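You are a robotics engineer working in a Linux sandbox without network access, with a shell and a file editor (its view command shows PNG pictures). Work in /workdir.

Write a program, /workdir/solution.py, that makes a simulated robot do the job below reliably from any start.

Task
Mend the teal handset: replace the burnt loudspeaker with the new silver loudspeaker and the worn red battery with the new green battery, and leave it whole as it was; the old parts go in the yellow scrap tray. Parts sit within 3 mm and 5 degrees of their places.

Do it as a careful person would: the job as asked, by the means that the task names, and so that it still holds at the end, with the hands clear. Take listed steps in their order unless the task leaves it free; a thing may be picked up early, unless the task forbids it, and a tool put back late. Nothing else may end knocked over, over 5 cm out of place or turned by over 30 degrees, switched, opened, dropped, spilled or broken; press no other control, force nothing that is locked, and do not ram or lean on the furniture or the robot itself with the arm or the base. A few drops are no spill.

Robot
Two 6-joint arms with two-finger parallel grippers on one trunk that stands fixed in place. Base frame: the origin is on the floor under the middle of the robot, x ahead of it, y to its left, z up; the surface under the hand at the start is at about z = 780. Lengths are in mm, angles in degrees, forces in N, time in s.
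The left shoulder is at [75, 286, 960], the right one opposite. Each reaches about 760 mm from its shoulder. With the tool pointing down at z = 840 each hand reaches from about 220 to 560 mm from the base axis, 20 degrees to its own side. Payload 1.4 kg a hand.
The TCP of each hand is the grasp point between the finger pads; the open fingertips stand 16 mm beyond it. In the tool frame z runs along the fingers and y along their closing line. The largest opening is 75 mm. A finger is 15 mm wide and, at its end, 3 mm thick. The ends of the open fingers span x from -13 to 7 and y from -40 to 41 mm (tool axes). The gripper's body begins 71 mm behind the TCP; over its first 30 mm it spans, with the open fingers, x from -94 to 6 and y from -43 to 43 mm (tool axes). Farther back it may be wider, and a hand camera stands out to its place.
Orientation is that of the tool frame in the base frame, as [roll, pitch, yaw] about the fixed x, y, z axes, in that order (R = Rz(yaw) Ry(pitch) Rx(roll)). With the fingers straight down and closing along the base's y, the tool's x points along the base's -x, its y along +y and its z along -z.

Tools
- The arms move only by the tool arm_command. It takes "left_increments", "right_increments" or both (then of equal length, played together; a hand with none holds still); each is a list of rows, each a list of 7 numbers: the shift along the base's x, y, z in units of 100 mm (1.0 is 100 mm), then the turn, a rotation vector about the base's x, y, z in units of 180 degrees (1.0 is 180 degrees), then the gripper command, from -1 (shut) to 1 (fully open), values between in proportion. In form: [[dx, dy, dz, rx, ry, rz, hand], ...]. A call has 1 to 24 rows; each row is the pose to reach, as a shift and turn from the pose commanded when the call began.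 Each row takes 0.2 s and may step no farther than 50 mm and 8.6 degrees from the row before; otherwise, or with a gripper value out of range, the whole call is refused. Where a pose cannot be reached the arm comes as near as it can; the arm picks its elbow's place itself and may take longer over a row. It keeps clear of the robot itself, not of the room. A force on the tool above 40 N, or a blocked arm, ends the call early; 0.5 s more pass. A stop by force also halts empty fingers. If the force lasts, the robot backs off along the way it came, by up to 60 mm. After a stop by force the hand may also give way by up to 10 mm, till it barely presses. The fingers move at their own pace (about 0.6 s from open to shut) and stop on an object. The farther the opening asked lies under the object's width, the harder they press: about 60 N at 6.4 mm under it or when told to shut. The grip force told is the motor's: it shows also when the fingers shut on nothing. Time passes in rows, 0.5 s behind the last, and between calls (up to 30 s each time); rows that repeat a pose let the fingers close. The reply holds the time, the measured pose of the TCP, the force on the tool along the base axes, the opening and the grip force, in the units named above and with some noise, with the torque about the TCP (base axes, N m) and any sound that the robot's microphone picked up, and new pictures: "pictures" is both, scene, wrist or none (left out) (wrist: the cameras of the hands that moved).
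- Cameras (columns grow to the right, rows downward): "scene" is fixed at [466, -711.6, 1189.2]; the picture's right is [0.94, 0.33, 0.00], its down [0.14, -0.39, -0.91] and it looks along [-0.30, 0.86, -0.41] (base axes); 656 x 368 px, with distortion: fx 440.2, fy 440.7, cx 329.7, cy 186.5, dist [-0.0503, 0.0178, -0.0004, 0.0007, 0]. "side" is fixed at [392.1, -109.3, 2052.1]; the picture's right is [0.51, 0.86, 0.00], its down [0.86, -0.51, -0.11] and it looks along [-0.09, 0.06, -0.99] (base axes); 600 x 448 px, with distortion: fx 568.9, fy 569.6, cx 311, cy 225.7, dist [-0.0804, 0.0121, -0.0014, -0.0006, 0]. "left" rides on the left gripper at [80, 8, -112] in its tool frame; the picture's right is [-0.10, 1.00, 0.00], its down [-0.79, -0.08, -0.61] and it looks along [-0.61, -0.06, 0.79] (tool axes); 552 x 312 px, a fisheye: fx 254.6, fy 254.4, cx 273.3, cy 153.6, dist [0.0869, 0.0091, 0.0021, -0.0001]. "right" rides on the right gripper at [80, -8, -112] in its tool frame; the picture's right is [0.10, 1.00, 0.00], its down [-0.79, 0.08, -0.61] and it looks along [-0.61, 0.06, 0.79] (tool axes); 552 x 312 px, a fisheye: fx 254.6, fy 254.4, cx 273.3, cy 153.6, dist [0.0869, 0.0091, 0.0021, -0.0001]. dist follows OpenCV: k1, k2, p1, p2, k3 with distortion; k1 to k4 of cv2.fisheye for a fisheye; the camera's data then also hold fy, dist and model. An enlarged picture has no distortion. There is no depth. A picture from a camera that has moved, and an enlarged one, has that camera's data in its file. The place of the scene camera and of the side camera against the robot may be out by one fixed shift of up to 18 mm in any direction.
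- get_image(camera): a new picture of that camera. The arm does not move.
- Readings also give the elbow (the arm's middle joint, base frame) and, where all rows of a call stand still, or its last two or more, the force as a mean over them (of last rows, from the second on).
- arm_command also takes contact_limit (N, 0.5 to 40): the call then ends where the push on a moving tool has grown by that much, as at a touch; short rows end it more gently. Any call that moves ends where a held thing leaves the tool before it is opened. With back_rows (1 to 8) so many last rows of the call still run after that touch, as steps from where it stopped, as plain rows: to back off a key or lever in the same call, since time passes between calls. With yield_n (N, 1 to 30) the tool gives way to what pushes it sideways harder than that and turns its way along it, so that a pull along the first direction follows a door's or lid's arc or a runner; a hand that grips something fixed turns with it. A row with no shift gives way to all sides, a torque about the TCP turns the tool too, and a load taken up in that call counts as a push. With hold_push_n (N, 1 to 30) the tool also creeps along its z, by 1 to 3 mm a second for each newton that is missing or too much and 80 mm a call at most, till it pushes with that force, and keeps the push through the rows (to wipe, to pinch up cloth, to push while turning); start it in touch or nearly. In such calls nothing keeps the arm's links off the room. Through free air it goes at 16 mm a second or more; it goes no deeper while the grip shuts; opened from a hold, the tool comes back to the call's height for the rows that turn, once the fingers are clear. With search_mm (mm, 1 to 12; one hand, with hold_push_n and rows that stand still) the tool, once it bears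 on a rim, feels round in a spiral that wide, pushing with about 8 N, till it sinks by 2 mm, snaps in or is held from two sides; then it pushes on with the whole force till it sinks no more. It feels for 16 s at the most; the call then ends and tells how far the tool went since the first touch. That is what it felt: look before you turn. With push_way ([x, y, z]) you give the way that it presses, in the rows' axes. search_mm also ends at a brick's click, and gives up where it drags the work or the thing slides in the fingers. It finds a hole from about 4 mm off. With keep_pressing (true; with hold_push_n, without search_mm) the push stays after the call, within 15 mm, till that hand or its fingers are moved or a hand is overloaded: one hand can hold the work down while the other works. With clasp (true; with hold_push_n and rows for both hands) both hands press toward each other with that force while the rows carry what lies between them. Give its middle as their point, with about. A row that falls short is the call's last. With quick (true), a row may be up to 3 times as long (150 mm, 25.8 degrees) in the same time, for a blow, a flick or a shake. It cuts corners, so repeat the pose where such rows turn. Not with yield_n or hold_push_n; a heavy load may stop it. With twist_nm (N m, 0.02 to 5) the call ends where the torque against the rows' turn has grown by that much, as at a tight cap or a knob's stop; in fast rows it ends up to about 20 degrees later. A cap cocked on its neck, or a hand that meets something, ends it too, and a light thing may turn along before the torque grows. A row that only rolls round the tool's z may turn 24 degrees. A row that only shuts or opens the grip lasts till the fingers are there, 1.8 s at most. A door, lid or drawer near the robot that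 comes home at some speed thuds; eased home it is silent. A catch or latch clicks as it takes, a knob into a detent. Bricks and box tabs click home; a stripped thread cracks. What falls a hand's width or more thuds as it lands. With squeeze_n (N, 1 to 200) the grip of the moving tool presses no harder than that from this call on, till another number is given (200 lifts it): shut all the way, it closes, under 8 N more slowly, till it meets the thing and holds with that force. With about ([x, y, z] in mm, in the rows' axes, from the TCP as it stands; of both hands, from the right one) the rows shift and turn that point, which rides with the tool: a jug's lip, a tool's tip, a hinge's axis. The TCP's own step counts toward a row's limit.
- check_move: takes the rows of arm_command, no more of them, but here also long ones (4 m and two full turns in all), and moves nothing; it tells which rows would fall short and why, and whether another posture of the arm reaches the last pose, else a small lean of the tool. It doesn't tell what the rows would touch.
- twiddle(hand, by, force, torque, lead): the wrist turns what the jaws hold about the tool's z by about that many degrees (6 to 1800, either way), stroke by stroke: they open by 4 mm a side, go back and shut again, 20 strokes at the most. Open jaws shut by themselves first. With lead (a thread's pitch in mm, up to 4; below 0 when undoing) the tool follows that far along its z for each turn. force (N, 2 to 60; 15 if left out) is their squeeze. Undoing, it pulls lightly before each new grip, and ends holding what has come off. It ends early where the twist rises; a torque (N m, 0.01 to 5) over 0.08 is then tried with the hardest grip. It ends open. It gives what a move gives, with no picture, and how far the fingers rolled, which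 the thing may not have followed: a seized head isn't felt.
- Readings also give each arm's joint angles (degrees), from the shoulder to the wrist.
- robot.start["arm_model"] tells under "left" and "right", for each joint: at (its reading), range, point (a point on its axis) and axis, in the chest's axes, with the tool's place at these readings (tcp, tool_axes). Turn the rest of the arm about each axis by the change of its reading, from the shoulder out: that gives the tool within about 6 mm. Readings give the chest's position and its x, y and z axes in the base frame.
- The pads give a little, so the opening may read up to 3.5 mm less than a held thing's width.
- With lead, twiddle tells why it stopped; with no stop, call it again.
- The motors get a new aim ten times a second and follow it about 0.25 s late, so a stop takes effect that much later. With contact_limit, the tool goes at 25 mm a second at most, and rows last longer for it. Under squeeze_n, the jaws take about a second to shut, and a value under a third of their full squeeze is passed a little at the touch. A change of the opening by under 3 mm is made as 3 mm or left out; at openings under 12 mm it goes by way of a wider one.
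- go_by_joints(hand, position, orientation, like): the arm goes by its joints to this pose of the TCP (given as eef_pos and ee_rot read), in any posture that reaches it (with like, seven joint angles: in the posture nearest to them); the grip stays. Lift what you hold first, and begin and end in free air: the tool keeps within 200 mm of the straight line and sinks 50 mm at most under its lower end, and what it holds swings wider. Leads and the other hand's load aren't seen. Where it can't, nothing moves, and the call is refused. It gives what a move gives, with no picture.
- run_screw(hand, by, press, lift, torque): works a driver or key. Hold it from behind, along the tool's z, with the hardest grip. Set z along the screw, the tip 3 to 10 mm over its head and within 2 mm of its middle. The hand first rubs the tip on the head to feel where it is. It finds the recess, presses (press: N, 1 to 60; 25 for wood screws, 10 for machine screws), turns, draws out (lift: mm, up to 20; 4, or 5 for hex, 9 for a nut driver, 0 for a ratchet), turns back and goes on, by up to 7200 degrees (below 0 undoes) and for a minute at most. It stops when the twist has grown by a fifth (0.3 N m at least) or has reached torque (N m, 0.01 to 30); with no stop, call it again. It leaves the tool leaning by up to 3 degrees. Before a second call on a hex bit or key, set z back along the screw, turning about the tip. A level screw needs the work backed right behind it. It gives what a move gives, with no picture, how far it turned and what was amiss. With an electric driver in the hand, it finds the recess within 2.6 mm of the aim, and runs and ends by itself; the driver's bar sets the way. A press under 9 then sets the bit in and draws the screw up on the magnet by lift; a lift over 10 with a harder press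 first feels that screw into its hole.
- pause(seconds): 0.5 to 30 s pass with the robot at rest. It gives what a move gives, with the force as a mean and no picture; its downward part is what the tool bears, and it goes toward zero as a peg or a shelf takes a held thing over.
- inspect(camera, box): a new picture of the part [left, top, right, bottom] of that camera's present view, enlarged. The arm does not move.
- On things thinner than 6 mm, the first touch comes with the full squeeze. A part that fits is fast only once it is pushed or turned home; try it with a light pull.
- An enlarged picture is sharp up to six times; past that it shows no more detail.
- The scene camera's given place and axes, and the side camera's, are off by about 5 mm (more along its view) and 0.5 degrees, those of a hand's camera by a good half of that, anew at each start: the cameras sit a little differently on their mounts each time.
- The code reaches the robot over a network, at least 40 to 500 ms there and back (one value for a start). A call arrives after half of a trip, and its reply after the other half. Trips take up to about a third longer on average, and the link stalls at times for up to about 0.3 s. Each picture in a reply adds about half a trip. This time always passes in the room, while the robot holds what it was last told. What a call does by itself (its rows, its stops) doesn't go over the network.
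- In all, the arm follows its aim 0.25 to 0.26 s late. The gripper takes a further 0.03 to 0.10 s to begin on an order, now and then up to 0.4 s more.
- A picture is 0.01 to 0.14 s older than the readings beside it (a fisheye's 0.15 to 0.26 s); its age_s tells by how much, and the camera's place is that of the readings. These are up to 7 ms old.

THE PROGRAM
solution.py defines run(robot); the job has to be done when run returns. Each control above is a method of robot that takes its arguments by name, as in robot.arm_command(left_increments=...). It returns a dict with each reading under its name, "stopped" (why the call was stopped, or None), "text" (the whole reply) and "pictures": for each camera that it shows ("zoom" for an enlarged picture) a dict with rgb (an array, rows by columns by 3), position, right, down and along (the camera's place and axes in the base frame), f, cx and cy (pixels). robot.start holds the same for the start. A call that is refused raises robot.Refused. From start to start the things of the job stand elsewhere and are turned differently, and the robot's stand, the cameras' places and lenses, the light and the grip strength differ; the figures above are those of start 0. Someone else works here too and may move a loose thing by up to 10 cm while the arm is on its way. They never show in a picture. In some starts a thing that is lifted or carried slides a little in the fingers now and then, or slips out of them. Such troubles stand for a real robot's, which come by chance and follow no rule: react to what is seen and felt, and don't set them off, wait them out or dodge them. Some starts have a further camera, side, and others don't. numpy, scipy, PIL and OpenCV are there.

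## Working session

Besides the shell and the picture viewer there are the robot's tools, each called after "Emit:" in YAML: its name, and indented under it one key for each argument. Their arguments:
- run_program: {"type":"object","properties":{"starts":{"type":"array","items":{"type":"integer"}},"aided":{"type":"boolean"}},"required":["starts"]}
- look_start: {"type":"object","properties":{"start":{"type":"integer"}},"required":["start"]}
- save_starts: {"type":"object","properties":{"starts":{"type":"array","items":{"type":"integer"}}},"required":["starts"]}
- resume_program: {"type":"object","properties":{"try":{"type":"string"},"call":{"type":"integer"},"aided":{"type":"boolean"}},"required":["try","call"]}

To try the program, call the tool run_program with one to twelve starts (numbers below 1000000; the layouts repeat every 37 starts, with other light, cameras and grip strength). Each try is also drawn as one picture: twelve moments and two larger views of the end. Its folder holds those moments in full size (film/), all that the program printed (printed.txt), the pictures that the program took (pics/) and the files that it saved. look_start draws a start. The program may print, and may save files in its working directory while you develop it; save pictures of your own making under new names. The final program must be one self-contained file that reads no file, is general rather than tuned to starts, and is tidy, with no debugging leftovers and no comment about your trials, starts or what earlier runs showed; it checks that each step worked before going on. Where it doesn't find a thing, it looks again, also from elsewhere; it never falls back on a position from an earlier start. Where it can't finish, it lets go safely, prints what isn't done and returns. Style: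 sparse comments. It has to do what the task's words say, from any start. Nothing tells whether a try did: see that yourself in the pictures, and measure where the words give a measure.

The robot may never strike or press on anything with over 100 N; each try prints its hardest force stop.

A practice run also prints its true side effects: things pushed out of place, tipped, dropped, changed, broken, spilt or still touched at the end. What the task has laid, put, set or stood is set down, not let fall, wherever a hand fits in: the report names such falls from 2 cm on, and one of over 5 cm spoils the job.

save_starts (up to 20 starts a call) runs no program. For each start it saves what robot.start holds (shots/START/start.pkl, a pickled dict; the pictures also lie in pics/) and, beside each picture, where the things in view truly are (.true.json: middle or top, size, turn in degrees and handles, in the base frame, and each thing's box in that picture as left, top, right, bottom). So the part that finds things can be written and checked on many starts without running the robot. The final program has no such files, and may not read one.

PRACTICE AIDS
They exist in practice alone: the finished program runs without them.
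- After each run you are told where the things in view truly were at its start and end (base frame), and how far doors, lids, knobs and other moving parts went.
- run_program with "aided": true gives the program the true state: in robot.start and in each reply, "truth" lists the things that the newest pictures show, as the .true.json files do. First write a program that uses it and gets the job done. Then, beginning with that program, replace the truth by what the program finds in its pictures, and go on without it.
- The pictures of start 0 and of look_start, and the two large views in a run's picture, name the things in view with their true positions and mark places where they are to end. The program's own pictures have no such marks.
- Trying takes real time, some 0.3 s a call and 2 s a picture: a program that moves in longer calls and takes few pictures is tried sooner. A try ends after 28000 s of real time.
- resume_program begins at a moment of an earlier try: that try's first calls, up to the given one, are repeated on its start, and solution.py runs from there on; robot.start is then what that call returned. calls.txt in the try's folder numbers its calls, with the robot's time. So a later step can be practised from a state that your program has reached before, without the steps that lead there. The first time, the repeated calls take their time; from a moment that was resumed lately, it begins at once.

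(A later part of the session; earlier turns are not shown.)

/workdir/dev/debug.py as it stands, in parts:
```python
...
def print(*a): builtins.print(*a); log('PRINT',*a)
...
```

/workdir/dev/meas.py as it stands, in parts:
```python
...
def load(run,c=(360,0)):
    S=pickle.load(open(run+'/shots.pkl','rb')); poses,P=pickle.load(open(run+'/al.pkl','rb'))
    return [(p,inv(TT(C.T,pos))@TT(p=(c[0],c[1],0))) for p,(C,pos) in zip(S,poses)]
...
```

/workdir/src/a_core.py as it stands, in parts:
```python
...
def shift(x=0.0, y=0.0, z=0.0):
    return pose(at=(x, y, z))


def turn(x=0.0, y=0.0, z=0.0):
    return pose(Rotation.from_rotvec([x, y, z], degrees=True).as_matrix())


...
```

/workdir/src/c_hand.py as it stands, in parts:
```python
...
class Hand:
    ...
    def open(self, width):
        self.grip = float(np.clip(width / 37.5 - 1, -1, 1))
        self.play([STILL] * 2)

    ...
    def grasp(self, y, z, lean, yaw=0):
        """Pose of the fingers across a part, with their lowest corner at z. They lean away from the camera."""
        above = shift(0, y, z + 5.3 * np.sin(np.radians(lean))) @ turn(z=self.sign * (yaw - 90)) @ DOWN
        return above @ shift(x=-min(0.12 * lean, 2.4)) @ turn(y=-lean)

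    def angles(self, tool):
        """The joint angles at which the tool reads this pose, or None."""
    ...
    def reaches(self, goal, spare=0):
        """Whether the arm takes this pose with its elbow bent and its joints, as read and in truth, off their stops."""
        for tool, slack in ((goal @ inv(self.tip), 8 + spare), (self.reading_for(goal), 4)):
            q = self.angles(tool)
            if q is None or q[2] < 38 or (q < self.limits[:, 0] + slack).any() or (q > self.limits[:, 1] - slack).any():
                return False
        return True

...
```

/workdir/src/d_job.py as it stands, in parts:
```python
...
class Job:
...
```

```bash
cd /workdir && cat src/d_job.py | head -420
```

```text
# ---------------------------------------------------------------- things

class Thing:
    """Something to be found, and the pose at which it was last seen."""

    def __init__(self, name, edges, solid, mark, disc=False):
        self.name, self.edges, self.solid, self.mark, self.disc = name, edges, solid, mark, disc
        self.bottom, self.top, self.middle = solid[:, 2].min(), solid[:, 2].max(), (solid.min(0) + solid.max(0)) / 2
        self.grip = (0, 25)
        self.pose = None

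    def lying(self, T):
        """The pose flat on the table below this one."""
        x, y, _ = apply(T, self.middle)
        return shift(x, y, TABLE - self.bottom) @ turn(z=yaw_of(T)) @ shift(*-self.middle[:2])

    def turned(self, T, *angles):
        """The pose turned about the middle of its mark."""
        return T @ shift(*self.mark.middle) @ turn(*angles) @ shift(*np.negative(self.mark.middle))

    def away(self, start, end):
        """Shift of its middle and turn from one pose to another, in the axes of the first."""
        return np.r_[apply(inv(start) @ end, self.middle) - self.middle, rotvec(inv(start) @ end)]


class Part(Thing):
    """Something to be gripped. `width` is the opening read in the grip, `entry` the height above its seat at
    which it starts to go in. The right hand fits a long part by `right_y`, to keep the handset's end in view."""

    def __init__(self, name, edges, solid, mark, grip, width, spread, squeeze, entry, lean,
                 press=None, right_y=None, disc=False):
        super().__init__(name, edges, solid, mark, disc)
        self.grip, self.width, self.spread, self.squeeze = grip, width, spread, squeeze
        self.entry, self.lean, self.press = entry, lean, press
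        self.right_y = grip[0] if right_y is None else right_y
        self.snapped = False

    def veer(self):
        """Have a disc taken another way round next time."""
        if self.disc:
            self.pose = self.turned(self.pose, 0, 0, 70 if yaw_of(self.pose) < 20 else -110)

    def entered(self, miss, margin=0.4):
        return norm(miss[:2]) < 1.6 and miss[2] < self.entry - margin and norm(miss[3:]) < (4 if self.disc else 3)


def battery(colour):
    return Part(f'{colour} battery', battery_edges(colour), BATTERY_SOLID, Mark(colour, 42, 61, (0, -9, 29)),
                grip=(-9, 26.2), width=41, spread=52, squeeze=60, entry=8, lean=20)


SOCKET_RIM = 2.25
POST = 8


def speaker(name, edges, colour, height):
    return Part(f'{name} loudspeaker', edges, SPEAKER_SOLID, Mark(colour, 12.3, 12.3, (0, 42, 23)), disc=True,
                grip=(42, height), width=18.7, spread=33, squeeze=30, entry=SOCKET_RIM - 0.5, lean=10)


# ---------------------------------------------------------------- the job

Plan = namedtuple('Plan', 'lean yaw y hand goal')
TRIES = 8
YAWS = (-6, -3, 0, 3, 6)
CLEAR = 0.72
# Heights above a grip at which the fingers are lined up, and the miss allowed sideways and in height.
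STAGES = [(30, 6, 15), (11, 3, 4), (0, 2.5, 0.65)]
FREE_SPOTS = ((-105, 200), (-105, 60), (-105, -50), (-5, 335), (-105, 340))


class Job:
    def __init__(self, robot):
        self.robot = robot
        self.hands = [Hand(robot, 'left'), Hand(robot, 'right')]
        self.cover = Part('cover', COVER, COVER_SOLID, Mark('teal', 55, 127, (0, 0, 33)),
                          grip=(12, 26.8), width=54, spread=66, squeeze=60, entry=7, lean=30, press=33, right_y=-12)
        self.frame = Part('inner frame', FRAME + WELL, FRAME_SOLID, Mark('light', 41, 60, (0, -9, 23)),
                          grip=(12, 27.3), width=48.6, spread=64, squeeze=60, entry=2, lean=30, press=23, right_y=-31)
        self.red, self.green = battery('red'), battery('green')
        self.burnt, self.silver = speaker('burnt', BURNT, 'red', 20.5), speaker('silver', SILVER, 'gold', 18.5)
        self.parts = [self.cover, self.frame, self.red, self.green, self.burnt, self.silver]
        self.tray = Thing('scrap tray', TRAY, TRAY_SOLID, Mark('gold', 100, 130, (0, 0, 18)))
        self.tray.grip = (15, 25)
        self.handset = Thing('handset', CLOSED, HOLDER_SOLID, self.cover.mark)
        self.inside = [self.burnt, self.frame, self.red, self.cover]
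        self.block, self.aside = None, 0.0

    def other(self, hand):
        return self.hands[hand is self.hands[0]]

    def loose(self):
        return [part for part in self.parts if part not in self.inside and part.pose is not None]

    def on_handset(self, part, place):
        return norm(part.away(self.handset.pose, place)[:2]) < 25

    def set_inside(self, parts):
        """Note what the handset holds, from the bottom up, and so what it looks like."""
        self.inside, handset = parts, self.handset
        if self.cover in parts:
            handset.edges, handset.mark = CLOSED, self.cover.mark
        elif self.frame in parts:
            handset.edges = FRAMED + (WELL if parts[-1] is self.frame else parts[-1].edges)
            handset.mark = parts[-1].mark
        else:
            handset.edges, handset.mark = BARE + (parts[-1].edges if parts else []), Mark('teal', 54, 126, (0, 0, 21))

    # ------------------------------------------------------------ seeing

    def see(self, hand, thing, guess):
        """The pose of a thing that is near the guess, or None."""
        view = hand.look(apply(guess, thing.solid))
        self.other(hand).hide_in(view)
        if thing not in self.parts:
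            for part in self.loose():
                x, y, _ = apply(inv(guess) @ part.pose, part.middle)
                if part is not self.other(hand).load and abs(x) < 60 and abs(y) < 100:
                    view.hidden.append(apply(inv(view.camera) @ part.pose, part.solid))
        if thing is self.handset:
            found, enough = self.match_handset(view, guess), 0.63
        else:
            found, enough = self.match_thing(view, thing, guess, thing in self.parts and thing is not hand.load), CLEAR
        height = apply(found.pose, thing.solid)[:, 2].min() - TABLE
        if found.share > enough and found.count > 25 and -20 < height < (CARRY + 25 if thing is hand.load else 38):
            return found.pose
        return None

    def match_handset(self, view, guess):
        """The best fit of the handset, which can slide sideways between the holder's jaws."""
        edges = self.handset.edges
        found = match(view, off_centre(edges, self.aside), guess, YAWS)
        if 0.4 < found.share < 0.9:
            fits = {x: fit(view, off_centre(edges, x), found.pose @ shift(x=(self.aside - x) / 2), (16, 8, 3, 2))
                    for x in np.arange(-5, 5.1, 0.5)}
            best = max(fits, key=lambda x: merit(fits[x]))
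            if abs(best - self.aside) > 0.7 and fits[best].share > max(0.8, found.share + 0.07):
                self.aside, found = best, fits[best]
        return found

    def match_thing(self, view, thing, guess, lying):
        """The best fit of a thing; it may be in glare, and a lying part may lean or lie the other way round."""
        yaws, tilt, enough = ((0,), 32, CLEAR) if thing.disc else (YAWS, 19, 0.85)
        found = match(view, thing.edges, guess, yaws)
        if thing is self.silver and found.share < 0.8:
            glaring = match(view, GLARING, guess, yaws)
            found = glaring if glaring.share > 0.8 else found
        for angles in ((0, 0, 180), (0, tilt, 0), (0, -tilt, 0), (tilt, 0, 0), (-tilt, 0, 0)):
            if lying and found.share < enough:
                found = max(found, match(view, thing.edges, thing.turned(guess, *angles), yaws), key=merit)
        if thing is self.burnt and found.share < CLEAR:
            found = match(view, UPTURNED, guess, yaws)
        return found

    def hints(self, views, thing, near, reach):
        """Poses that the colours in the pictures suggest for a thing, turned as little as may be."""
        marks = [thing.mark] + [thing.mark._replace(width=20, length=20)] * (thing is self.burnt)
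        centre = apply(near, thing.mark.middle)
        found = [patch for view, mark in product(views, marks) for patch in patches(view, mark, centre, reach)[:3]]
        for _, T in sorted(found, key=lambda patch: patch[0]):
            angle = 0 if thing.disc else (yaw_of(T) - yaw_of(near) + 90) % 180 - 90
            yield shift(*T[:3, 3]) @ turn(z=yaw_of(near) + angle) @ shift(*np.negative(thing.mark.middle))

    def spot(self, hand, thing, near):
        """Look for a thing from where the hand is, and note its pose."""
        seen = self.see(hand, thing, near)
        if seen is None:
            hints = self.hints([hand.look_around()], thing, levelled(near), 170)
            seen = next((T for T in (self.see(hand, thing, hint) for hint in hints) if T is not None), None)
        if seen is not None:
            thing.pose = seen
        return seen is not None

    def places(self, thing):
        """Where to look for a thing, the likeliest place first."""
        pictures = self.robot.start['pictures']
        if thing.pose is None:
            centre = shift(430, 0) if self.handset.pose is None else self.handset.pose
            near, reach = thing.lying(centre @ shift(*-thing.middle)), 300
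            yield from self.hints([View(picture) for picture in pictures.values()], thing, near, reach)
        else:
            near, reach = levelled(thing.pose), 160
            yield thing.pose
        views = [View(self.robot.get_image(camera=name)['pictures'][name]) for name in ('side', 'scene') if name in pictures]
        yield from self.hints(views, thing, near, reach)
        for angle in np.radians((90, 270, 180, 0, 135, 225, 45, 315)):
            yield shift(0.65 * reach * np.cos(angle), 0.65 * reach * np.sin(angle)) @ near

    def go_over(self, hand, thing, place):
        """Bring an empty hand to where its camera has a good view of a place, if it reaches that far."""
        above = shift(*apply(place, (0, thing.grip[0], 0))[:2], TABLE + 55) @ turn(z=np.clip(yaw_of(place), -35, 35))
        for yaw, most in ((0, 24), (45, 40)):
            lean = hand.lean_for([above], 0, 0, yaw, most, spare=3)
            if lean is not None:
                self.other(hand).rest()
                hand.grip = 1.0
                hand.travel(above @ hand.grasp(0, 0, lean, yaw) @ shift(z=-30))
                return True
        return False

    def handiest(self, thing, place):
        """The hands, the one that works most upright at a place first."""
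        leans = {hand: hand.lean_for([place], *thing.grip) for hand in self.hands}
        return sorted(self.hands, key=lambda hand: (90 if leans[hand] is None else leans[hand]) + 5 * hand.resting)

    def find(self, thing, hands=None):
        """Find a thing with the first of the hands that gets there, and return that hand."""
        tried = []
        for place in self.places(thing):
            at = apply(place, thing.middle)
            if all(norm(at - other) > 40 for other in tried):
                tried.append(at)
                order = hands or self.handiest(thing, place)
                hand = next((hand for hand in order if self.go_over(hand, thing, place)), None)
                if hand and self.spot(hand, thing, place):
                    return hand
        raise Trouble(f'the {thing.name} was not found')

    def follow(self, hand, thing):
        """Measure a thing again that should be where it was."""
        hand.settle()
        seen = self.see(hand, thing, thing.pose)
        if seen is None or norm(thing.away(thing.pose, seen)) > 18:
            raise Trouble(f'the {thing.name} is not where it was')
        if thing is hand.load:
            seen = hand.raised(thing, seen, hand.seen_low)
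            hand.held = inv(seen) @ hand.pose
        thing.pose = seen

    def misfit(self, hand, part):
        """How far a part is from its seat in the handset."""
        self.follow(hand, part)
        self.follow(hand, self.handset)
        miss = part.away(self.handset.pose, part.pose)
        if part.disc and part is not hand.load:  # a small disc's bearing is seen well, its distance is not
            miss = part.away(self.handset.pose, hand.raised(part, part.pose, -miss[2]))
        return miss

    # ------------------------------------------------------------ getting ready

    def calibrate(self, hand):
        """Learn a hand's errors from the closed handset, which lies level."""
        known = self.handset.pose
        self.find(self.handset, [hand])
        self.go_over(hand, self.handset, self.handset.pose)
        self.follow(hand, self.handset)
        seen = self.handset.pose
        agrees = known is not None and norm(self.handset.away(seen, known)) < 35
        seen = hand.straighten(seen, yaw_of(known if agrees else seen))
        true = self.handset.pose = self.handset.lying(known if agrees else seen)
        hand.offset = shift(*difference(seen, true)[:3]) @ hand.offset
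        for yaw, most in ((0, 24), (45, 44)):
            lean = hand.lean_for([true], -22 + 20 * hand.sign, 45, yaw, most)
            if lean is not None:
                self.show_tips(hand, hand.grasp(0, 0, lean, yaw)[:3, :3])
                self.handset.pose = true
                return hand.find_tips()
        raise Trouble(f'the {hand.side} hand does not reach the handset')

    def show_tips(self, hand, axes):
        """Hold the fingertips where the camera sees them against a plain part of the cover."""
        ray = axes @ (-0.55, 0, 0.83)
        place = pose(axes, (0, -22, 33) + ray * 22 / ray[2]) @ shift(x=5)
        hand.move(self.handset.pose @ shift(z=10) @ place)
        if not self.spot(hand, self.handset, self.handset.pose):
            raise Trouble('the handset is not where it was')
        hand.move(self.handset.pose @ place)

    def find_spares(self):
        self.find(self.green)
        self.block = apply(self.green.pose, BLOCK_SOLID)
        self.silver.pose = self.green.pose @ shift(y=6.8)

    # ------------------------------------------------------------ taking and laying

    def free_spots(self, part):
        """Poses for a part on the table, clear of the other things."""
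        others = [thing for thing in self.loose() + [self.tray, self.handset] if thing is not part]
        taken = [self.block] + [apply(thing.pose, thing.solid) for thing in others]
        spots = [part.lying(shift(x, y) @ self.handset.pose @ shift(*-part.middle)) for x, y in FREE_SPOTS]
        return [spot for spot in spots if not any(overlap(apply(spot, part.solid), solid) for solid in taken)]

    def plan(self, part, start, goals):
        """How a part is moved most upright to one of the goals, or None."""
        plans = []
        for goal, hand, yaw in product(goals, self.hands, (0, 30) if part.disc else (0,)):
            y = part.right_y if hand.sign < 0 and self.on_handset(part, goal) else part.grip[0]
            lean = hand.lean_for([start, goal], y, part.grip[1], yaw)
            if lean is not None:
                plans.append(Plan(lean, yaw, y, hand, goal))
        return min(plans, key=lambda plan: max(plan.lean, part.lean - 16) + plan.yaw / 10, default=None)

    def fetch(self, part, goals):
        """Take a part with a hand that can bring it to one of the goals, by way of the table if that is better."""
        start = self.handset.pose if part in self.inside else part.pose
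        plan = self.plan(part, start, goals)
        if plan is None or plan.lean > part.lean:
            relays = [(self.plan(part, start, [spot]), self.plan(part, spot, goals)) for spot in self.free_spots(part)]
            first, second = min(filter(all, relays), key=lambda legs: legs[0].lean + legs[1].lean, default=(None, None))
            if first and (plan is None or (first if part in self.inside else second).lean < plan.lean - 6):
                self.take(part, first)
                self.lay(first.hand, first.goal)
                plan = second
        if plan is None:
            self.find(self.handset if part in self.inside else part)
            if part not in self.inside:
                part.veer()
            raise Trouble(f'the {part.name} is out of reach')
        self.take(part, plan)
        return plan.hand, plan.goal

    def take(self, part, plan):
        hand, thing = plan.hand, self.handset if part in self.inside else part
        expected = thing.pose
        if self.find(thing, [hand, self.other(hand)]) is not hand or norm(thing.away(expected, thing.pose)[:2]) > 30:
            raise Trouble(f'the {thing.name} has been moved')
        hand.grip = part.spread / 37.5 - 1
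        grasp = hand.grasp(plan.y, part.grip[1], plan.lean, plan.yaw)
        if part is self.silver and self.on_handset(part, plan.goal):
            self.pinch(hand, part, grasp)
        else:
            self.reach(hand, thing, part, grasp, STAGES)
            hand.close_on(part)
        if part is self.burnt:
            hand.deepen(part)
        part.pose, hand.held, hand.load = thing.pose, inv(thing.pose) @ hand.pose, part
        hand.ease()
        self.set_inside([other for other in self.inside if other is not part])
        if part.press and self.on_handset(part, part.pose):
            self.pull_off(hand)
        hand.rise()
        self.follow(hand, part)

    def reach(self, hand, thing, part, grasp, stages):
        """Bring the fingers down round a part, looking again at each height.

        If they meet something on the way, anywhere below the part's top will do."""
        stages = list(stages)
        for k in range(14):
            height, aside, below = stages[0]
            hand.move(thing.pose @ shift(z=height) @ grasp, step=4 + height)
            self.follow(hand, thing)
            tips = (inv(thing.pose) @ hand.pose)[:3, 3]
            miss = tips - grasp[:3, 3] - (0, 0, height)
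            stands = hand.force[2] > 5 and tips[2] < part.top - 0.7
            if norm(miss[:2]) < aside and (abs(miss[2]) < below + 0.07 * k or stands):
                stages.pop(0)
                if not stages:
                    return
            elif height < 30 and (norm(miss[:2]) > 7 or hand.force[2] > 13):
                break
        self.blocked(thing, part)

    def sound(self, hand, part, grasp):
        """Feel for the ground beside a loudspeaker, and tell how far its underside is above the grasp.

        The ground is level with the underside, or lower where the loudspeaker lies on its post."""
        self.reach(hand, part, part, grasp, STAGES[:2] + [(5, 1.5, 3)])
        hand.push(np.array([0, 0, -2.5]), 9, 28)
        touched = hand.force[2] > 9
        self.follow(hand, part)
        ground = (inv(part.pose) @ hand.pose - grasp)[2, 3]
        hand.ease()
        underside = ground + POST * (ground < -4)
        if not touched or not -4 < underside < 3:
            self.blocked(part, part)
        return underside

    def pinch(self, hand, part, grasp):
        """Grip a loudspeaker just as deep as the socket's rim will allow."""
        grasp = shift(z=self.sound(hand, part, grasp) + SOCKET_RIM) @ grasp
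        for _ in range(4):
            self.reach(hand, part, part, grasp, [(0, 1.5, 0.65)])
            hand.close_on(part)
            if abs((inv(part.pose) @ hand.pose - grasp)[2, 3]) < 1:
                return
            hand.open(part.spread)
        raise Trouble(f'the grip on the {part.name} was not right')

    def blocked(self, thing, part):
        if thing is part:
            part.veer()
        raise Trouble(f'the fingers did not get round the {part.name}')

    def hold_down(self, hand, force):
        """Press the holder onto the table with shut fingers, coming in low under the other arm."""
        at = self.handset.pose[:3, 3]
        room = np.clip(min((norm((at - hand.chest - hand.points[0])[:2]) - 395) / 90, (at[0] - 345) / 70), 0, 1)
        bearing = turn(z=-hand.sign * (18 + 22 * room))
        press = shift(-36.5, -10 * hand.sign, 12) @ bearing @ turn(y=-42 - 13 * room) @ hand.grasp(0, 0, 0)
        hand.grip, hand.helping = -1.0, True
        hand.travel(self.handset.pose @ press @ shift(z=-75))
        seen = self.see(hand, Thing('holder', FROM_THE_SIDE, HOLDER_SOLID, None), self.handset.pose)
        if seen is None:
            raise Trouble('the holder was not made out')
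        hand.move(seen @ shift(z=14) @ press @ shift(z=-10))
        hand.move(seen @ shift(z=4) @ press, step=6)
        if norm((inv(seen) @ hand.pose - press)[:2, 3]) < 6:
            hand.push(np.array([0, 0, -8.0]), force, 8)
            hand.bear_down((seen @ bearing)[:3, 0], force)
        if hand.force[2] < force / 2:
            raise Trouble('the holder could not be held down')

    def pull_off(self, hand):
        """Pull a part off its catches; the other hand helps where the holder's weight is not enough."""
        hand.stuck = True
        if not hand.pull(11):
            helper = self.other(hand)
            self.hold_down(helper, 16)
            if not hand.pull(36):
                raise Trouble(f'the {hand.load.name} did not come off')
            self.stand_back(helper)

    def stand_back(self, helper):
        helper.ease()
        helper.helping = False
        helper.move(shift(z=8) @ helper.pose @ shift(z=-70), step=20)
        helper.rest()
```

```bash
cd /workdir && sed -n 420,620p src/d_job.py; cat b.sh x.sh; ls shots | tr '\n' ' '; ls runs | tail -30
```

```text
    def lay(self, hand, place):
        hand.travel(place @ hand.held)
        hand.move(shift(z=10) @ place @ hand.held, step=10)
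        hand.touch_down()
        hand.release()

    def carry_over(self, hand, thing, place):
        """Carry the load over a place on a thing, and measure both."""
        for _ in range(3):
            expected = thing.pose
            hand.travel(expected @ place @ hand.held)
            self.follow(hand, hand.load)
            if not self.spot(hand, thing, expected):
                break
            if norm(thing.away(expected, thing.pose)[:2]) < 15:
                return
        raise Trouble(f'the {thing.name} is not where it was')

    def let_go(self):
        """Get both hands free and clear of the work, with what they held set down."""
        for hand in self.hands:
            if hand.helping:
                self.stand_back(hand)
        for hand in self.hands:
            hand.ease()
            if hand.stuck:
                hand.release()
            elif hand.load:
                part = hand.load
                spots = [spot for spot in self.free_spots(part) if hand.reaches(spot @ hand.held)] or [part.lying(part.pose)]
                self.lay(hand, min(spots, key=lambda spot: norm(part.away(part.pose, spot)[:2])))
            hand.rise()

    # ------------------------------------------------------------ steps

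    def park(self, part):
        self.lay(*self.fetch(part, self.free_spots(part)))

    def in_tray(self, part):
        self.find(part, [self.find(self.tray)])
        x, y, z = apply(inv(self.tray.pose) @ part.pose, part.middle)
        return abs(x) < 40 and abs(y) < 55 and (part.disc or z < 18)

    def discard(self, part, y):
        if part not in self.inside and self.in_tray(part):
            return
        place = shift(0, y, 4 - part.bottom) @ shift(*-part.middle[:2])
        hand, _ = self.fetch(part, [self.tray.pose @ place])
        self.carry_over(hand, self.tray, place)
        self.lay(hand, self.tray.pose @ place)
        if not self.in_tray(part):
            raise Trouble(f'the {part.name} is not in the tray')

    def install(self, part):
        if norm(part.away(self.handset.pose, part.pose)[:2]) > 8 or not part.entered(self.misfit(self.find(part), part)):
            hand, _ = self.fetch(part, [self.handset.pose])
            self.carry_over(hand, self.handset, np.eye(4))
            hand.snapped = False
            self.insert(hand, part)
            hand.release()
            part.pose, part.snapped = self.handset.pose, hand.snapped
        self.seat(part)
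        self.set_inside(self.inside + [part])

    def gauge(self, hand, part):
        """Stand a loudspeaker on the rim of its socket, to learn how far its height is misjudged."""
        for height in (11, 6):
            hand.move(self.handset.pose @ shift(x=-4.5, z=height) @ hand.held, step=4)
            miss = self.misfit(hand, part)
        hand.nudge((0, 0, SOCKET_RIM - 5 - miss[2]), 5)
        miss = self.misfit(hand, part)
        if 2.5 < norm(miss[:2]) < 9 and abs(miss[2] - SOCKET_RIM) < 3:
            hand.seen_low += SOCKET_RIM - miss[2]
        hand.nudge((0, 0, 10), 4)
        self.misfit(hand, part)

    def feel_in(self, hand, part):
        """Whether a lowered part goes into its seat, if need be with a little stirring."""
        for radius, margin in ((0, 0.4), (3.5, 0)):
            if radius:
                hand.play(spiral(radius))
            miss = self.misfit(hand, part)
            # Fingertips that stand on the socket's rim may keep a centred loudspeaker from sinking.
            if part.entered(miss, margin) or (part.disc and norm(miss[:2]) < 0.7 and miss[2] < SOCKET_RIM + 0.6):
                return True
        return False

    def insert(self, hand, part):
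        """Line the part up over its seat, feel it in and take it down."""
        hover = part.entry + 3
        for _ in range(3):
            if part.disc:
                self.gauge(hand, part)
            for height in (hover + 6, hover, hover, hover, hover):
                hand.move(self.handset.pose @ shift(z=height) @ hand.held, step=4)
                miss = self.misfit(hand, part)
                if height == hover and (abs(miss[:2]) < 0.7).all():
                    break
            hand.nudge(self.handset.pose[:3, :3] @ (0, 0, part.entry - 4.5 - miss[2]), 5)
            if self.feel_in(hand, part):
                hand.nudge((0, 0, -max(0, part.entry - 2)), 4)
                return
            hand.nudge((0, 0, 10), 4)
        raise Trouble(f'the {part.name} did not go in')

    def press_home(self, hand, part):
        """Press on a part with shut fingers, at one place after another, till it snaps in."""
        for y in (0, 0, 20, -30):
            lean = hand.lean_for([self.handset.pose], y, part.press)
            if lean is None:
                continue
            hand.grip = -1.0
            for height in (15, 2):
                hand.move(self.handset.pose @ hand.grasp(y, part.press + 1 + height, lean), step=height + 5)
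            part.snapped |= hand.push(self.handset.pose[:3, :3] @ (0, 0, -3), 25 if part.snapped else 45, 60)
            hand.ease()
            hand.rise()
            if part.snapped:
                return

    def seat(self, part):
        """Check that a part lies in its seat, and press it home if it snaps in."""
        hand = self.find(part)
        miss, highest = self.misfit(hand, part), 1.5
        if not part.entered(miss, margin=-0.3):
            raise Trouble(f'the {part.name} does not lie in its seat')
        if part.press:
            self.press_home(hand, part)
            self.find(part, [hand])
            highest = np.clip(miss[2] - 0.8, 0.8, 1.2) if part.snapped else 0.5
            miss = self.misfit(hand, part)
        if norm(miss[:2]) > 2 or miss[2] > highest:
            part.snapped = False
            raise Trouble(f'the {part.name} is not home')

    def stand_clear(self):
        for hand in self.hands:
            hand.rest()

    def persist(self, step, *arguments):
        """Do a step, starting it afresh from what is seen whenever it goes wrong, and tell whether it worked."""
        for _ in range(TRIES):
            try:
                self.let_go()
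                step(*arguments)
                return True
            except (Trouble, self.robot.Refused) as trouble:
                print(f'Trouble: {trouble}.')
        return False

    def steps(self):
        """The steps in their order; the last two check that the old parts still lie in the tray."""
        left, right = self.hands
        return [
            ('look at the handset with the right hand', self.calibrate, right),
            ('find the spare parts', self.find_spares),
            ('look at the handset with the left hand', self.calibrate, left),
            ('find the scrap tray', self.find, self.tray),
            ('take the cover off', self.park, self.cover),
            ('scrap the red battery', self.discard, self.red, -18),
            ('take the inner frame off', self.park, self.frame),
            ('scrap the burnt loudspeaker', self.discard, self.burnt, 33),
            ('fit the silver loudspeaker', self.install, self.silver),
            ('fit the inner frame', self.install, self.frame),
            ('fit the green battery', self.install, self.green),
            ('fit the cover', self.install, self.cover),
            ('scrap the red battery', self.discard, self.red, -18),
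            ('scrap the burnt loudspeaker', self.discard, self.burnt, 33),
        ]


def overlap(a, b, gap=6):
    return (a.min(0) < b.max(0) + gap)[:2].all() and (b.min(0) < a.max(0) + gap)[:2].all()


def spiral(radius, count=22, turns=2.5):
    """Rows that wind outwards and come back to the middle."""
    share = np.arange(1, count + 1) / count
    reach = radius * np.minimum(1, np.minimum(2 * share, 8 * (1 - share)))
    angle = 2 * np.pi * turns * share
    return [np.r_[r * np.cos(a), r * np.sin(a), 0, 0, 0, 0] for r, a in zip(reach, angle)] + [STILL] * 2


def run(robot):
    job = Job(robot)
    done = {name: False for name, *_ in job.steps()}
    for name, step, *arguments in job.steps():
        done[name] = job.persist(step, *arguments)
        only_scrap_astray = step == job.discard and arguments[0] not in job.inside
        if not done[name] and not only_scrap_astray:
            break
    done['take the hands clear'] = job.persist(job.stand_clear)
    if all(done.values()):
        print('The handset is mended and the old parts are in the scrap tray.')
    else:
        print('Not done: ' + '; '.join(name for name in done if not done[name]) + '.')
#!/bin/bash
# ./b.sh ['python statements']  : development build
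cd /workdir; cat src/*.py dev/debug.py > solution.py; echo "$1" >> solution.py; python3 -m py_compile solution.py
#!/bin/bash
cd /workdir; cat src/*.py dev/debug.py $1 > /tmp/x_$$.py; shift; python3 /tmp/x_$$.py "$@"
0 1 10 11 12 13 14 15 16 17 18 19 2 20 21 22 23 3 4 5 6 7 8 87 88 89 9 90 91 95 064_start122
064_start123
065_start124
065_start125
065_start126
065_start127
065_start128
065_start129
065_start130
065_start131
066_start129
066_start130
066_start132
066_start133
066_start134
066_start148
066_start149
066_start150
066_start151
066_start152
067_start24
067_start25
067_start26
067_start27
067_start28
067_start29
067_start30
067_start31
067_start32
067_start33
```

Emit:
save_starts:
  starts: [28,34,35,36]

```text
shots/28: start.pkl, pics/000_scene.true.json, pics/000_right.true.json, pics/000_left.true.json, pics/000_side.true.json
shots/34: start.pkl, pics/000_scene.true.json, pics/000_right.true.json, pics/000_left.true.json, pics/000_side.true.json
shots/35: start.pkl, pics/000_scene.true.json, pics/000_right.true.json, pics/000_left.true.json, pics/000_side.true.json
shots/36: start.pkl, pics/000_scene.true.json, pics/000_right.true.json, pics/000_left.true.json, pics/000_side.true.json
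```

```bash
cd /workdir && python3 - <<'E'
import json,glob
for s in (28,34,35,36):
    seen={}
    for f in glob.glob(f'shots/{s}/pics/*.true.json'):
        d=json.load(open(f))
        for t in (d if isinstance(d,list) else d.get('things',d)):
            seen[t['name']]=t
    print(s)
    for n,t in seen.items(): print('   ',n,{k:v for k,v in t.items() if k not in('name','box')})
E
cat runs/067_start28/printed.txt; ls runs/067_start28; cat dev/debug.py | head -150
```

```text
28
    silver loudspeaker {'centre': [558.0, -59.0, 797.0], 'size': [20.0, 20.0, 6.0], 'yaw': -76.0, 'tilt': 0, 'foot_top_z': [794.0, 800.0]}
    green battery {'centre': [572.0, -115.0, 797.0], 'size': [61.0, 42.0, 6.0], 'yaw': -76.0, 'tilt': 0, 'foot_top_z': [794.0, 800.0]}
    teal handset {'centre': [510.0, 100.0, 797.0], 'size': [126.0, 54.0, 9.0], 'yaw': -90.0, 'tilt': 0, 'foot_top_z': [792.0, 801.0]}
    inner frame {'centre': [510.0, 100.0, 805.0], 'size': [126.0, 54.0, 12.0], 'yaw': -90.0, 'tilt': 0, 'foot_top_z': [799.0, 811.0]}
    teal cover {'centre': [510.0, 100.0, 809.0], 'size': [127.0, 55.0, 9.0], 'yaw': -90.0, 'tilt': 0, 'foot_top_z': [804.0, 813.0]}
    yellow scrap tray {'centre': [505.0, 290.0, 790.0], 'size': [130.0, 100.0, 20.0], 'yaw': -90.0, 'tilt': 0, 'foot_top_z': [780.0, 800.0]}
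    steel phone holder {'centre': [510.0, 100.0, 789.0], 'size': [175.0, 90.0, 19.0], 'yaw': -90.0, 'tilt': 0, 'foot_top_z': [780.0, 799.0]}
    spares block {'centre': [561.0, -95.0, 787.0], 'size': [119.0, 83.0, 14.0], 'yaw': -76.0, 'tilt': 0, 'foot_top_z': [780.0, 794.0]}
    speaker board {'centre': [625.0, 100.0, 781.0], 'size': [70.0, 44.0, 2.0], 'yaw': -90.0, 'tilt': 0, 'foot_top_z': [780.0, 782.0]}
34
    silver loudspeaker {'centre': [506.0, -89.0, 797.0], 'size': [20.0, 20.0, 6.0], 'yaw': -91.0, 'tilt': 0, 'foot_top_z': [794.0, 800.0]}
    green battery {'centre': [504.0, -147.0, 797.0], 'size': [61.0, 42.0, 6.0], 'yaw': -91.0, 'tilt': 0, 'foot_top_z': [794.0, 800.0]}
    teal handset {'centre': [460.0, 100.0, 797.0], 'size': [126.0, 54.0, 9.0], 'yaw': -90.0, 'tilt': 0, 'foot_top_z': [792.0, 801.0]}
    inner frame {'centre': [460.0, 100.0, 805.0], 'size': [126.0, 54.0, 12.0], 'yaw': -90.0, 'tilt': 0, 'foot_top_z': [799.0, 811.0]}
    teal cover {'centre': [460.0, 100.0, 809.0], 'size': [127.0, 55.0, 9.0], 'yaw': -90.0, 'tilt': 0, 'foot_top_z': [804.0, 813.0]}
    yellow scrap tray {'centre': [455.0, 290.0, 790.0], 'size': [130.0, 100.0, 20.0], 'yaw': -90.0, 'tilt': 0, 'foot_top_z': [780.0, 800.0]}
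    steel phone holder {'centre': [460.0, 100.0, 789.0], 'size': [175.0, 90.0, 19.0], 'yaw': -90.0, 'tilt': 0, 'foot_top_z': [780.0, 799.0]}
    speaker board {'centre': [575.0, 100.0, 781.0], 'size': [70.0, 44.0, 2.0], 'yaw': -90.0, 'tilt': 0, 'foot_top_z': [780.0, 782.0]}
    soldering iron {'centre': [615.0, 226.0, 811.0], 'size': [18.0, 18.0, 190.0], 'yaw': 0.0, 'tilt': 90, 'foot_top_z': [799.0, 823.0]}
    iron rest {'centre': [615.0, 235.0, 800.0], 'size': [128.0, 54.0, 40.0], 'yaw': -90.0, 'tilt': 0, 'foot_top_z': [780.0, 820.0]}
    spares block {'centre': [499.0, -125.0, 787.0], 'size': [119.0, 83.0, 14.0], 'yaw': -91.0, 'tilt': 0, 'foot_top_z': [780.0, 794.0]}
35
    silver loudspeaker {'centre': [465.0, -177.0, 797.0], 'size': [20.0, 20.0, 6.0], 'yaw': -104.0, 'tilt': 0, 'foot_top_z': [794.0, 800.0]}
    green battery {'centre': [451.0, -233.0, 797.0], 'size': [61.0, 42.0, 6.0], 'yaw': -104.0, 'tilt': 0, 'foot_top_z': [794.0, 800.0]}
    teal handset {'centre': [410.0, 0.0, 797.0], 'size': [126.0, 54.0, 9.0], 'yaw': -90.0, 'tilt': 0, 'foot_top_z': [792.0, 801.0]}
    inner frame {'centre': [410.0, 0.0, 805.0], 'size': [126.0, 54.0, 12.0], 'yaw': -90.0, 'tilt': 0, 'foot_top_z': [799.0, 811.0]}
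    teal cover {'centre': [410.0, 0.0, 809.0], 'size': [127.0, 55.0, 9.0], 'yaw': -90.0, 'tilt': 0, 'foot_top_z': [804.0, 813.0]}
    yellow scrap tray {'centre': [405.0, 190.0, 790.0], 'size': [130.0, 100.0, 20.0], 'yaw': -90.0, 'tilt': 0, 'foot_top_z': [780.0, 800.0]}
    steel phone holder {'centre': [410.0, 0.0, 789.0], 'size': [175.0, 90.0, 19.0], 'yaw': -90.0, 'tilt': 0, 'foot_top_z': [780.0, 799.0]}
    soldering iron {'centre': [565.0, 126.0, 811.0], 'size': [18.0, 18.0, 190.0], 'yaw': 0.0, 'tilt': 90, 'foot_top_z': [799.0, 823.0]}
    iron rest {'centre': [565.0, 135.0, 800.0], 'size': [128.0, 54.0, 40.0], 'yaw': -90.0, 'tilt': 0, 'foot_top_z': [780.0, 820.0]}
    speaker board {'centre': [525.0, 0.0, 781.0], 'size': [70.0, 44.0, 2.0], 'yaw': -90.0, 'tilt': 0, 'foot_top_z': [780.0, 782.0]}
    spares block {'centre': [450.0, -210.0, 787.0], 'size': [119.0, 83.0, 14.0], 'yaw': -104.0, 'tilt': 0, 'foot_top_z': [780.0, 794.0]}
    iron cord {'centre': [552.0, 398.0, 786.0], 'corners': [[670.0, 455.0, 793.0], [515.0, 500.0, 782.0], [565.0, 223.0, 811.0], [565.0, 223.0, 811.0]], 'top_z': 811.0}
    brass wool {'centre': [675.0, 100.0, 794.0], 'corners': [[696.0, 92.0, 796.0], [678.0, 122.0, 797.0], [654.0, 108.0, 796.0], [672.0, 78.0, 797.0]], 'top_z': 804.0}
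    brass wool pot {'centre': [675.0, 100.0, 795.0], 'size': [56.0, 53.0, 30.0], 'yaw': -90.0, 'tilt': 0, 'foot_top_z': [780.0, 810.0]}
    screw dish {'centre': [695.0, 200.0, 787.0], 'size': [64.0, 61.0, 14.0], 'yaw': -90.0, 'tilt': 0, 'foot_top_z': [780.0, 794.0]}
36
    silver loudspeaker {'centre': [469.0, -237.0, 797.0], 'size': [20.0, 20.0, 6.0], 'yaw': -78.0, 'tilt': 0, 'foot_top_z': [794.0, 800.0]}
    green battery {'centre': [481.0, -293.0, 797.0], 'size': [61.0, 42.0, 6.0], 'yaw': -78.0, 'tilt': 0, 'foot_top_z': [794.0, 800.0]}
    teal handset {'centre': [410.0, -50.0, 797.0], 'size': [126.0, 54.0, 9.0], 'yaw': -90.0, 'tilt': 0, 'foot_top_z': [792.0, 801.0]}
    inner frame {'centre': [410.0, -50.0, 805.0], 'size': [126.0, 54.0, 12.0], 'yaw': -90.0, 'tilt': 0, 'foot_top_z': [799.0, 811.0]}
    teal cover {'centre': [410.0, -50.0, 809.0], 'size': [127.0, 55.0, 9.0], 'yaw': -90.0, 'tilt': 0, 'foot_top_z': [804.0, 813.0]}
    yellow scrap tray {'centre': [405.0, 140.0, 790.0], 'size': [130.0, 100.0, 20.0], 'yaw': -90.0, 'tilt': 0, 'foot_top_z': [780.0, 800.0]}
    steel phone holder {'centre': [410.0, -50.0, 789.0], 'size': [175.0, 90.0, 19.0], 'yaw': -90.0, 'tilt': 0, 'foot_top_z': [780.0, 799.0]}
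    speaker board {'centre': [525.0, -50.0, 781.0], 'size': [70.0, 44.0, 2.0], 'yaw': -90.0, 'tilt': 0, 'foot_top_z': [780.0, 782.0]}
    soldering iron {'centre': [565.0, 76.0, 811.0], 'size': [18.0, 18.0, 190.0], 'yaw': 0.0, 'tilt': 90, 'foot_top_z': [799.0, 823.0]}
    iron rest {'centre': [565.0, 85.0, 800.0], 'size': [128.0, 54.0, 40.0], 'yaw': -90.0, 'tilt': 0, 'foot_top_z': [780.0, 820.0]}
    spares block {'centre': [470.0, -273.0, 787.0], 'size': [119.0, 83.0, 14.0], 'yaw': -78.0, 'tilt': 0, 'foot_top_z': [780.0, 794.0]}
Trouble: the green battery is out of reach.
Trouble: the green battery is out of reach.
Trouble: the green battery is out of reach.
Trouble: the green battery is out of reach.
Trouble: the green battery is out of reach.
Trouble: the green battery is out of reach.
Trouble: the green battery is out of reach.
Trouble: the green battery is out of reach.
Not done: fit the green battery; fit the cover.
calls.txt
film
film.png
pics
printed.txt
solution.py

# ======== development only
import pickle, sys, time, builtins, traceback, os
np.set_printoptions(precision=2, suppress=True, linewidth=190)
LOG=open('log.txt','w') if __name__!='__main__' else sys.stdout
def log(*a,**k): builtins.print(*a,file=LOG,flush=True)
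def print(*a): builtins.print(*a); log('PRINT',*a)
SHOTS=[]; CALLS=[0]; LAST={}; TRUTH={}; ALL=[0]; JOB=[None]
def overlay(view,model,P,name):
    T=inv(view.camera)@P; im=cv2.resize(view.rgb[...,::-1],None,fx=1.5,fy=1.5)
    for e in model:
        pts,u,n=visible(view,T,e)
        if not len(pts): continue
        q,ok=strongest(view,e,u,n,2); ok&=norm(q-u,axis=1)<1.3
        for a,g in zip(u,ok): cv2.circle(im,tuple(((a+.5)*1.5*8-4).astype(int)),10,(0,255,0) if g else (0,0,255),-1,cv2.LINE_AA,3)
    cv2.imwrite(name,im,[cv2.IMWRITE_JPEG_QUALITY,85])
_match=match
def match(view,model,guess,yaws=(-6,-3,0,3,6)):
    r=_match(view,model,guess,yaws); view.fits=getattr(view,'fits',[])+[(guess,r)]
    c=np.concatenate([e.points for e in model]).mean(0); d=inv(guess)@r.pose
    if hasattr(view,'n') and JOB[0]:
        log('      see v%d c%d %s %s %.2f %d'%(view.n,CALLS[0],view.side[0],LAST.get('thing'),r.share,r.count),'at',apply(r.pose,c)-[0,0,780],rotvec(r.pose),'moved',apply(d,c)-c)
        view.thing=LAST.get('thing'); view.inside=[p.name for p in JOB[0].inside]
        if r.share<.88 or ALL[0]: overlay(view,model,r.pose,'v%03d%s.jpg'%(view.n,'r'*(len(view.fits)-1)))
    return r
_fit=fit
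def fit(view,model,guess,radii=(12,6,3,2),stiff=.5):
    r=_fit(view,model,guess,radii,stiff)
    if stiff==100 and hasattr(view,'n'): log('      tips v%d %.2f'%(view.n,r.share),(inv(view.pose)@r.pose)[:3,3])
    return r
_view=Hand.view
def view(self,p):
    v=_view(self,p); v.n=len(SHOTS); v.side=self.side; v.pose=self.pose; v.opening=self.opening; v.call=CALLS[0]; v.truth=dict(TRUTH); 
    if SHOTS: SHOTS[-1]=pack(SHOTS[-1])
    SHOTS.append(v); return v
def pack(v):
    if isinstance(v,dict): return v
    d={k:x for k,x in v.__dict__.items() if k not in ('channels','rgb','fits')}; d['png']=cv2.imencode('.jpg',v.rgb,[cv2.IMWRITE_JPEG_QUALITY,97])[1]; d['fits']=[(g,tuple(r)) for g,r in getattr(v,'fits',[])]; return d
Hand.view=view
_see=Job.see
def see(self,hand,thing,*g): LAST['thing']=thing.name.replace(' ','_'); return _see(self,hand,thing,*g)
Job.see=see
_misfit=Job.misfit
def misfit(self,hand,part):
    m=_misfit(self,hand,part); log('    misfit',part.name,m,'F',hand.force,'held' if hand.load else '',hand.held[:3,3] if hand.load else ''); return m
Job.misfit=misfit
def wrap(cls,name):
    f=getattr(cls,name)
    def g(self,*a,**k):
        log('  *',name,'c%d'%CALLS[0],*[getattr(x,'name',getattr(x,'side',x if isinstance(x,(int,float)) else '%s lean %d yaw %d'%(x.hand.side,x.lean,x.yaw) if isinstance(x,Plan) else '')) for x in ((self,) if cls is Hand else ())+a])
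        return f(self,*a,**k)
    setattr(cls,name,g)
for n in ('calibrate','find','take','gauge','pull_off','hold_down','lay','insert','seat','let_go','park','discard','install','carry_over'): wrap(Job,n)
_sound=Job.sound
def sound(self,hand,part,grasp):
    log('  * sound c%d'%CALLS[0]); e=_sound(self,hand,part,grasp); log('    SOUNDED',part.name,hand.side,'%.2f'%(e+part.grip[1]-17)); return e
Job.sound=sound
_ft=Hand.find_tips
def find_tips(self,*a): log('    correct',self.side,'bend',rotvec(self.bend),'offset',self.offset[:3,3]); _ft(self,*a)
Hand.find_tips=find_tips
_persist=Job.persist
def persist(self,step,*a):
    state={'call':CALLS[0],'hands':[{k:v for k,v in h.__dict__.items() if k not in ('robot','eye','load')} for h in self.hands],'poses':[t.pose for t in self.parts+[self.tray,self.handset]],'inside':[self.parts.index(p) for p in self.inside],'block':self.block,'aside':self.aside}
    STATES.append(state); log('STEP',len(STATES)-1,'call',CALLS[0]); return _persist(self,step,*a)
Job.persist=persist; STATES=[]
class Spy:
    def __init__(s,robot): s._r=robot; s.start=robot.start; s.Refused=robot.Refused; s.note(robot.start)
    def note(s,r):
        for t in r.get('truth') or []:
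            if 'centre' in t: TRUTH[t['name']]=t
    def slip(s,k,kw):
        if k!='arm_command' or not DROPS: return None
        side='left' if 'left_increments' in kw else 'right'; key=side+'_increments'; rows=np.array(kw[key]); hand=JOB[0].hands[side=='right']; part=hand.load
        if not part or hand.stuck: return None
        name=(part.name.split()[0],'out' if part.name.split()[0] in ('red','burnt') or len(STATES)<=8 else 'in')
        if name not in DROPS: return None
        if (np.linalg.norm(rows[-1,:2])<.4 if DROPS[name]>0 else np.linalg.norm(rows[-1,:2])>.1 or rows[-1,2]<.07): return None
        tag=DROPS[name]; share=abs(DROPS.pop(name)); n=max(1,int(np.ceil(len(rows)*share))); part_rows=[list(map(float,np.r_[rows[-1,:6]*share*(i+1)/n,-1])) for i in range(n)]
        s._r.arm_command(**{key:part_rows}); s._r.arm_command(**{key:[[0]*6+[min(1,(part.width+10)/37.5-1)]]*3}); r=s._r.arm_command(**{key:[[0]*6+[-1]]*3}); CALLS[0]+=2
        r['stopped']='slip'; builtins.print('DROP',*name,tag); log('DROP',name,tag); return r
    def __getattr__(s,k):
        f=getattr(s._r,k)
        def g(**kw):
            r=s.slip(k,kw) or f(**kw); CALLS[0]+=1; s.note(r)
            if k=='arm_command':
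                side='left' if 'left_increments' in kw else 'right'; rows=kw[side+'_increments']
                extra=[l[:260] for l in r['text'].split('\n') if not l.startswith(('left_','right_','chest','t:','stops so far','truth')) and 'joints allow' not in l and l.strip()]
                extra=[l.replace("the force on the tool changed by as much as was asked; the commanded pose now lies on the row's line, as far along as the tool got",'touch') for l in extra]
                log('        c%d %s t%.0f n%d'%(CALLS[0],side[0],r['t'],len(rows)),np.round(np.array(rows[-1][:3])*100,1),'->',np.array(r[side+'_eef_pos'])-[0,0,780],'F',np.array(r[side+'_wrist_force']),'op',r[side+'_opening'],'q%.0f/%.0f'%tuple(r[side+'_joint angles'][3:5]),'L%.0f'%np.degrees(np.arccos(-Rotation.from_euler('xyz',r[side+'_ee_rot'],degrees=True).as_matrix()[2,2])),*[' > '+l for l in extra])
            if k=='pause': log('        c%d pause'%CALLS[0],*[np.array(r[x+'_eef_pos'])-[0,0,780] for x in [LAST.get('side','left')]])
            else: LAST['side']=side if k=='arm_command' else LAST.get('side','left')
            return r
        return g
def dump():
    out=[pack(v) for v in SHOTS]
    pickle.dump(out,open('shots.pkl','wb')); pickle.dump(STATES,open('states.pkl','wb'))
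def loadshots(run):
    out=[]
    for d in pickle.load(open(run+'/shots.pkl','rb')):
        v=View.__new__(View); v.__dict__.update(d); v.channels={}
        if 'png' in d: v.rgb=cv2.imdecode(d['png'],1)
        out.append(v)
    return out
RESUME=None; STOP=None; HELP=False; DROPS={}
def random_drops(robot,n):
    import random; R=random.Random(int(robot.start['left_eef_pos'][0]*10+robot.start['right_eef_pos'][1]*1000)+SEED)
    for k in R.sample([('cover','out'),('red','out'),('inner','out'),('burnt','out'),('silver','in'),('inner','in'),('green','in'),('cover','in')],n): DROPS[k]=round(R.uniform(.02,1),2) if R.random()>LIFT else -round(R.uniform(.3,1),2)
HALT=False; NDROPS=0; SEED=0; LIFT=.5
_pull=Hand.pull
def pull(self,force):
    if HALT and force>20:
        r=self.robot.inspect(camera='scene',box=[130,60,480,300]); cv2.imwrite('a.png',r['pictures']['zoom']['rgb'][...,::-1]); raise KeyError('halt')
    return False if HELP and force<20 else _pull(self,force)
Hand.pull=pull
_init=Job.__init__
def init(self,robot):
    JOB[0]=self
    if RESUME:
        now=robot.start; robot.start=pickle.load(open('/workdir/shots/%d/start.pkl'%int(RESUME[0].split('start')[1]),'rb'))
    _init(self,robot)
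    if RESUME:
        STATES.extend(pickle.load(open('/workdir/runs/%s/states.pkl'%RESUME[0],'rb'))[:RESUME[1]+1]); st=STATES.pop(); CALLS[0]=st['call']
        for h,d in zip(self.hands,st['hands']): h.__dict__.update(d); h.read(now); h.pushed=STILL
        for t,p in zip(self.parts+[self.tray,self.handset],st['poses']): t.pose=p
        self.set_inside([self.parts[i] for i in st['inside']]); self.block=st['block']; self.aside=st.get('aside',0)
Job.__init__=init
_steps=Job.steps
def steps(self): return _steps(self)[RESUME[1] if RESUME else 0:STOP]
Job.steps=steps
_run=run
def run(robot):
    t=time.time(); random_drops(robot,NDROPS)
    try: _run(Spy(robot))
    except Exception: log(traceback.format_exc()); builtins.print(traceback.format_exc()[-600:])
    finally: log('real time',time.time()-t,'calls',CALLS[0],'pictures',len(SHOTS)); dump()
VEER=[0]
_sound2=Job.sound
def sound2(self,hand,part,grasp):
    if VEER[0]>0: VEER[0]-=1; self.blocked(part,part)
    return _sound2(self,hand,part,grasp)
Job.sound=sound2
```

```bash
cd /workdir && cat > /tmp/p28.py <<'E'
class R: start=pickle.load(open('/workdir/shots/28/start.pkl','rb'))
J=Job(R)
J.handset.pose=shift(510,100,780); J.tray.pose=shift(505,290,780)
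g=shift(572,-115,771)@turn(z=14)@shift(y=9)
J.green.pose=g
for h in J.hands:
    print(h.side,h.limits.tolist())
    for lean in range(0,62,4):
        out=[]
        for hh in (0,30):
            G=shift(z=hh)@g@h.grasp(-9,26.2,lean)
            out.append(h.angles(G@inv(h.tip)))
        print(lean,*out,h.reaches(g@h.grasp(-9,26.2,lean)))
E
./x.sh /tmp/p28.py; tail -40 runs/067_start28/calls.txt | cut -c1-200
```

```text
left [[-148.0, 173.0], [-88.0, 118.0], [2.0, 175.0], [-88.0, 88.0], [2.0, 178.0], [-118.0, 118.0]]
PRINT left [[-148.0, 173.0], [-88.0, 118.0], [2.0, 175.0], [-88.0, 88.0], [2.0, 178.0], [-118.0, 118.0]]
0 None None False
PRINT 0 None None False
4 None None False
PRINT 4 None None False
8 None None False
PRINT 8 None None False
12 None None False
PRINT 12 None None False
16 None None False
PRINT 16 None None False
20 None None False
PRINT 20 None None False
24 None None False
PRINT 24 None None False
28 None None False
PRINT 28 None None False
32 None None False
PRINT 32 None None False
36 None None False
PRINT 36 None None False
40 None None False
PRINT 40 None None False
44 None None False
PRINT 44 None None False
48 [ 32.85  80.93  20.27  39.67  59.47 -32.05] None False
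PRINT 48 [ 32.85  80.93  20.27  39.67  59.47 -32.05] None False
52 [ 32.13  72.84  39.01  25.45  56.9  -30.61] [ 32.13  71.23  35.39  30.65  56.9  -30.61] True
PRINT 52 [ 32.13  72.84  39.01  25.45  56.9  -30.61] [ 32.13  71.23  35.39  30.65  56.9  -30.61] True
56 [ 31.43  69.31  48.8   15.33  54.41 -28.85] [ 31.43  66.91  46.62  19.93  54.41 -28.86] True
PRINT 56 [ 31.43  69.31  48.8   15.33  54.41 -28.85] [ 31.43  66.91  46.62  19.93  54.41 -28.86] True
60 [ 30.76  67.26  56.02   6.06  52.05 -26.76] [ 30.76  64.34  54.71  10.3   52.05 -26.76] True
PRINT 60 [ 30.76  67.26  56.02   6.06  52.05 -26.76] [ 30.76  64.34  54.71  10.3   52.05 -26.76] True
right [[-148.0, 173.0], [-88.0, 118.0], [2.0, 175.0], [-88.0, 88.0], [2.0, 178.0], [-118.0, 118.0]]
PRINT right [[-148.0, 173.0], [-88.0, 118.0], [2.0, 175.0], [-88.0, 88.0], [2.0, 178.0], [-118.0, 118.0]]
0 None None False
PRINT 0 None None False
4 None None False
PRINT 4 None None False
8 None None False
PRINT 8 None None False
12 None None False
PRINT 12 None None False
16 None None False
PRINT 16 None None False
20 None None False
PRINT 20 None None False
24 None None False
PRINT 24 None None False
28 None None False
PRINT 28 None None False
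32 None None False
PRINT 32 None None False
36 None None False
PRINT 36 None None False
40 None None False
PRINT 40 None None False
44 None None False
PRINT 44 None None False
48 None None False
PRINT 48 None None False
52 None None False
PRINT 52 None None False
56 None None False
PRINT 56 None None False
60 None None False
PRINT 60 None None False
373 434.9 s pause
374 435.1 s inspect
375 435.6 s inspect
376 436.1 s inspect
377 437.5 s arm_command
378 438.7 s pause
379 439.8 s arm_command
380 441.0 s pause
381 442.3 s arm_command
382 443.6 s arm_command
383 444.9 s arm_command
384 446.1 s arm_command
385 447.4 s arm_command
386 448.7 s arm_command
387 450.0 s arm_command
388 451.2 s arm_command
389 452.9 s arm_command
390 454.0 s arm_command
391 455.2 s pause
392 456.1 s arm_command
393 457.3 s pause
394 458.5 s pause
395 458.6 s inspect
396 459.1 s inspect
397 459.6 s inspect
398 465.3 s arm_command
399 466.5 s pause
400 470.0 s arm_command
401 471.2 s pause
402 472.4 s pause
403 472.5 s inspect
404 474.8 s inspect
405 477.1 s inspect
406 479.5 s inspect
407 481.8 s inspect
408 484.2 s inspect
409 486.7 s inspect
410 489.1 s inspect
411 492.7 s arm_command
412 493.9 s pause
```

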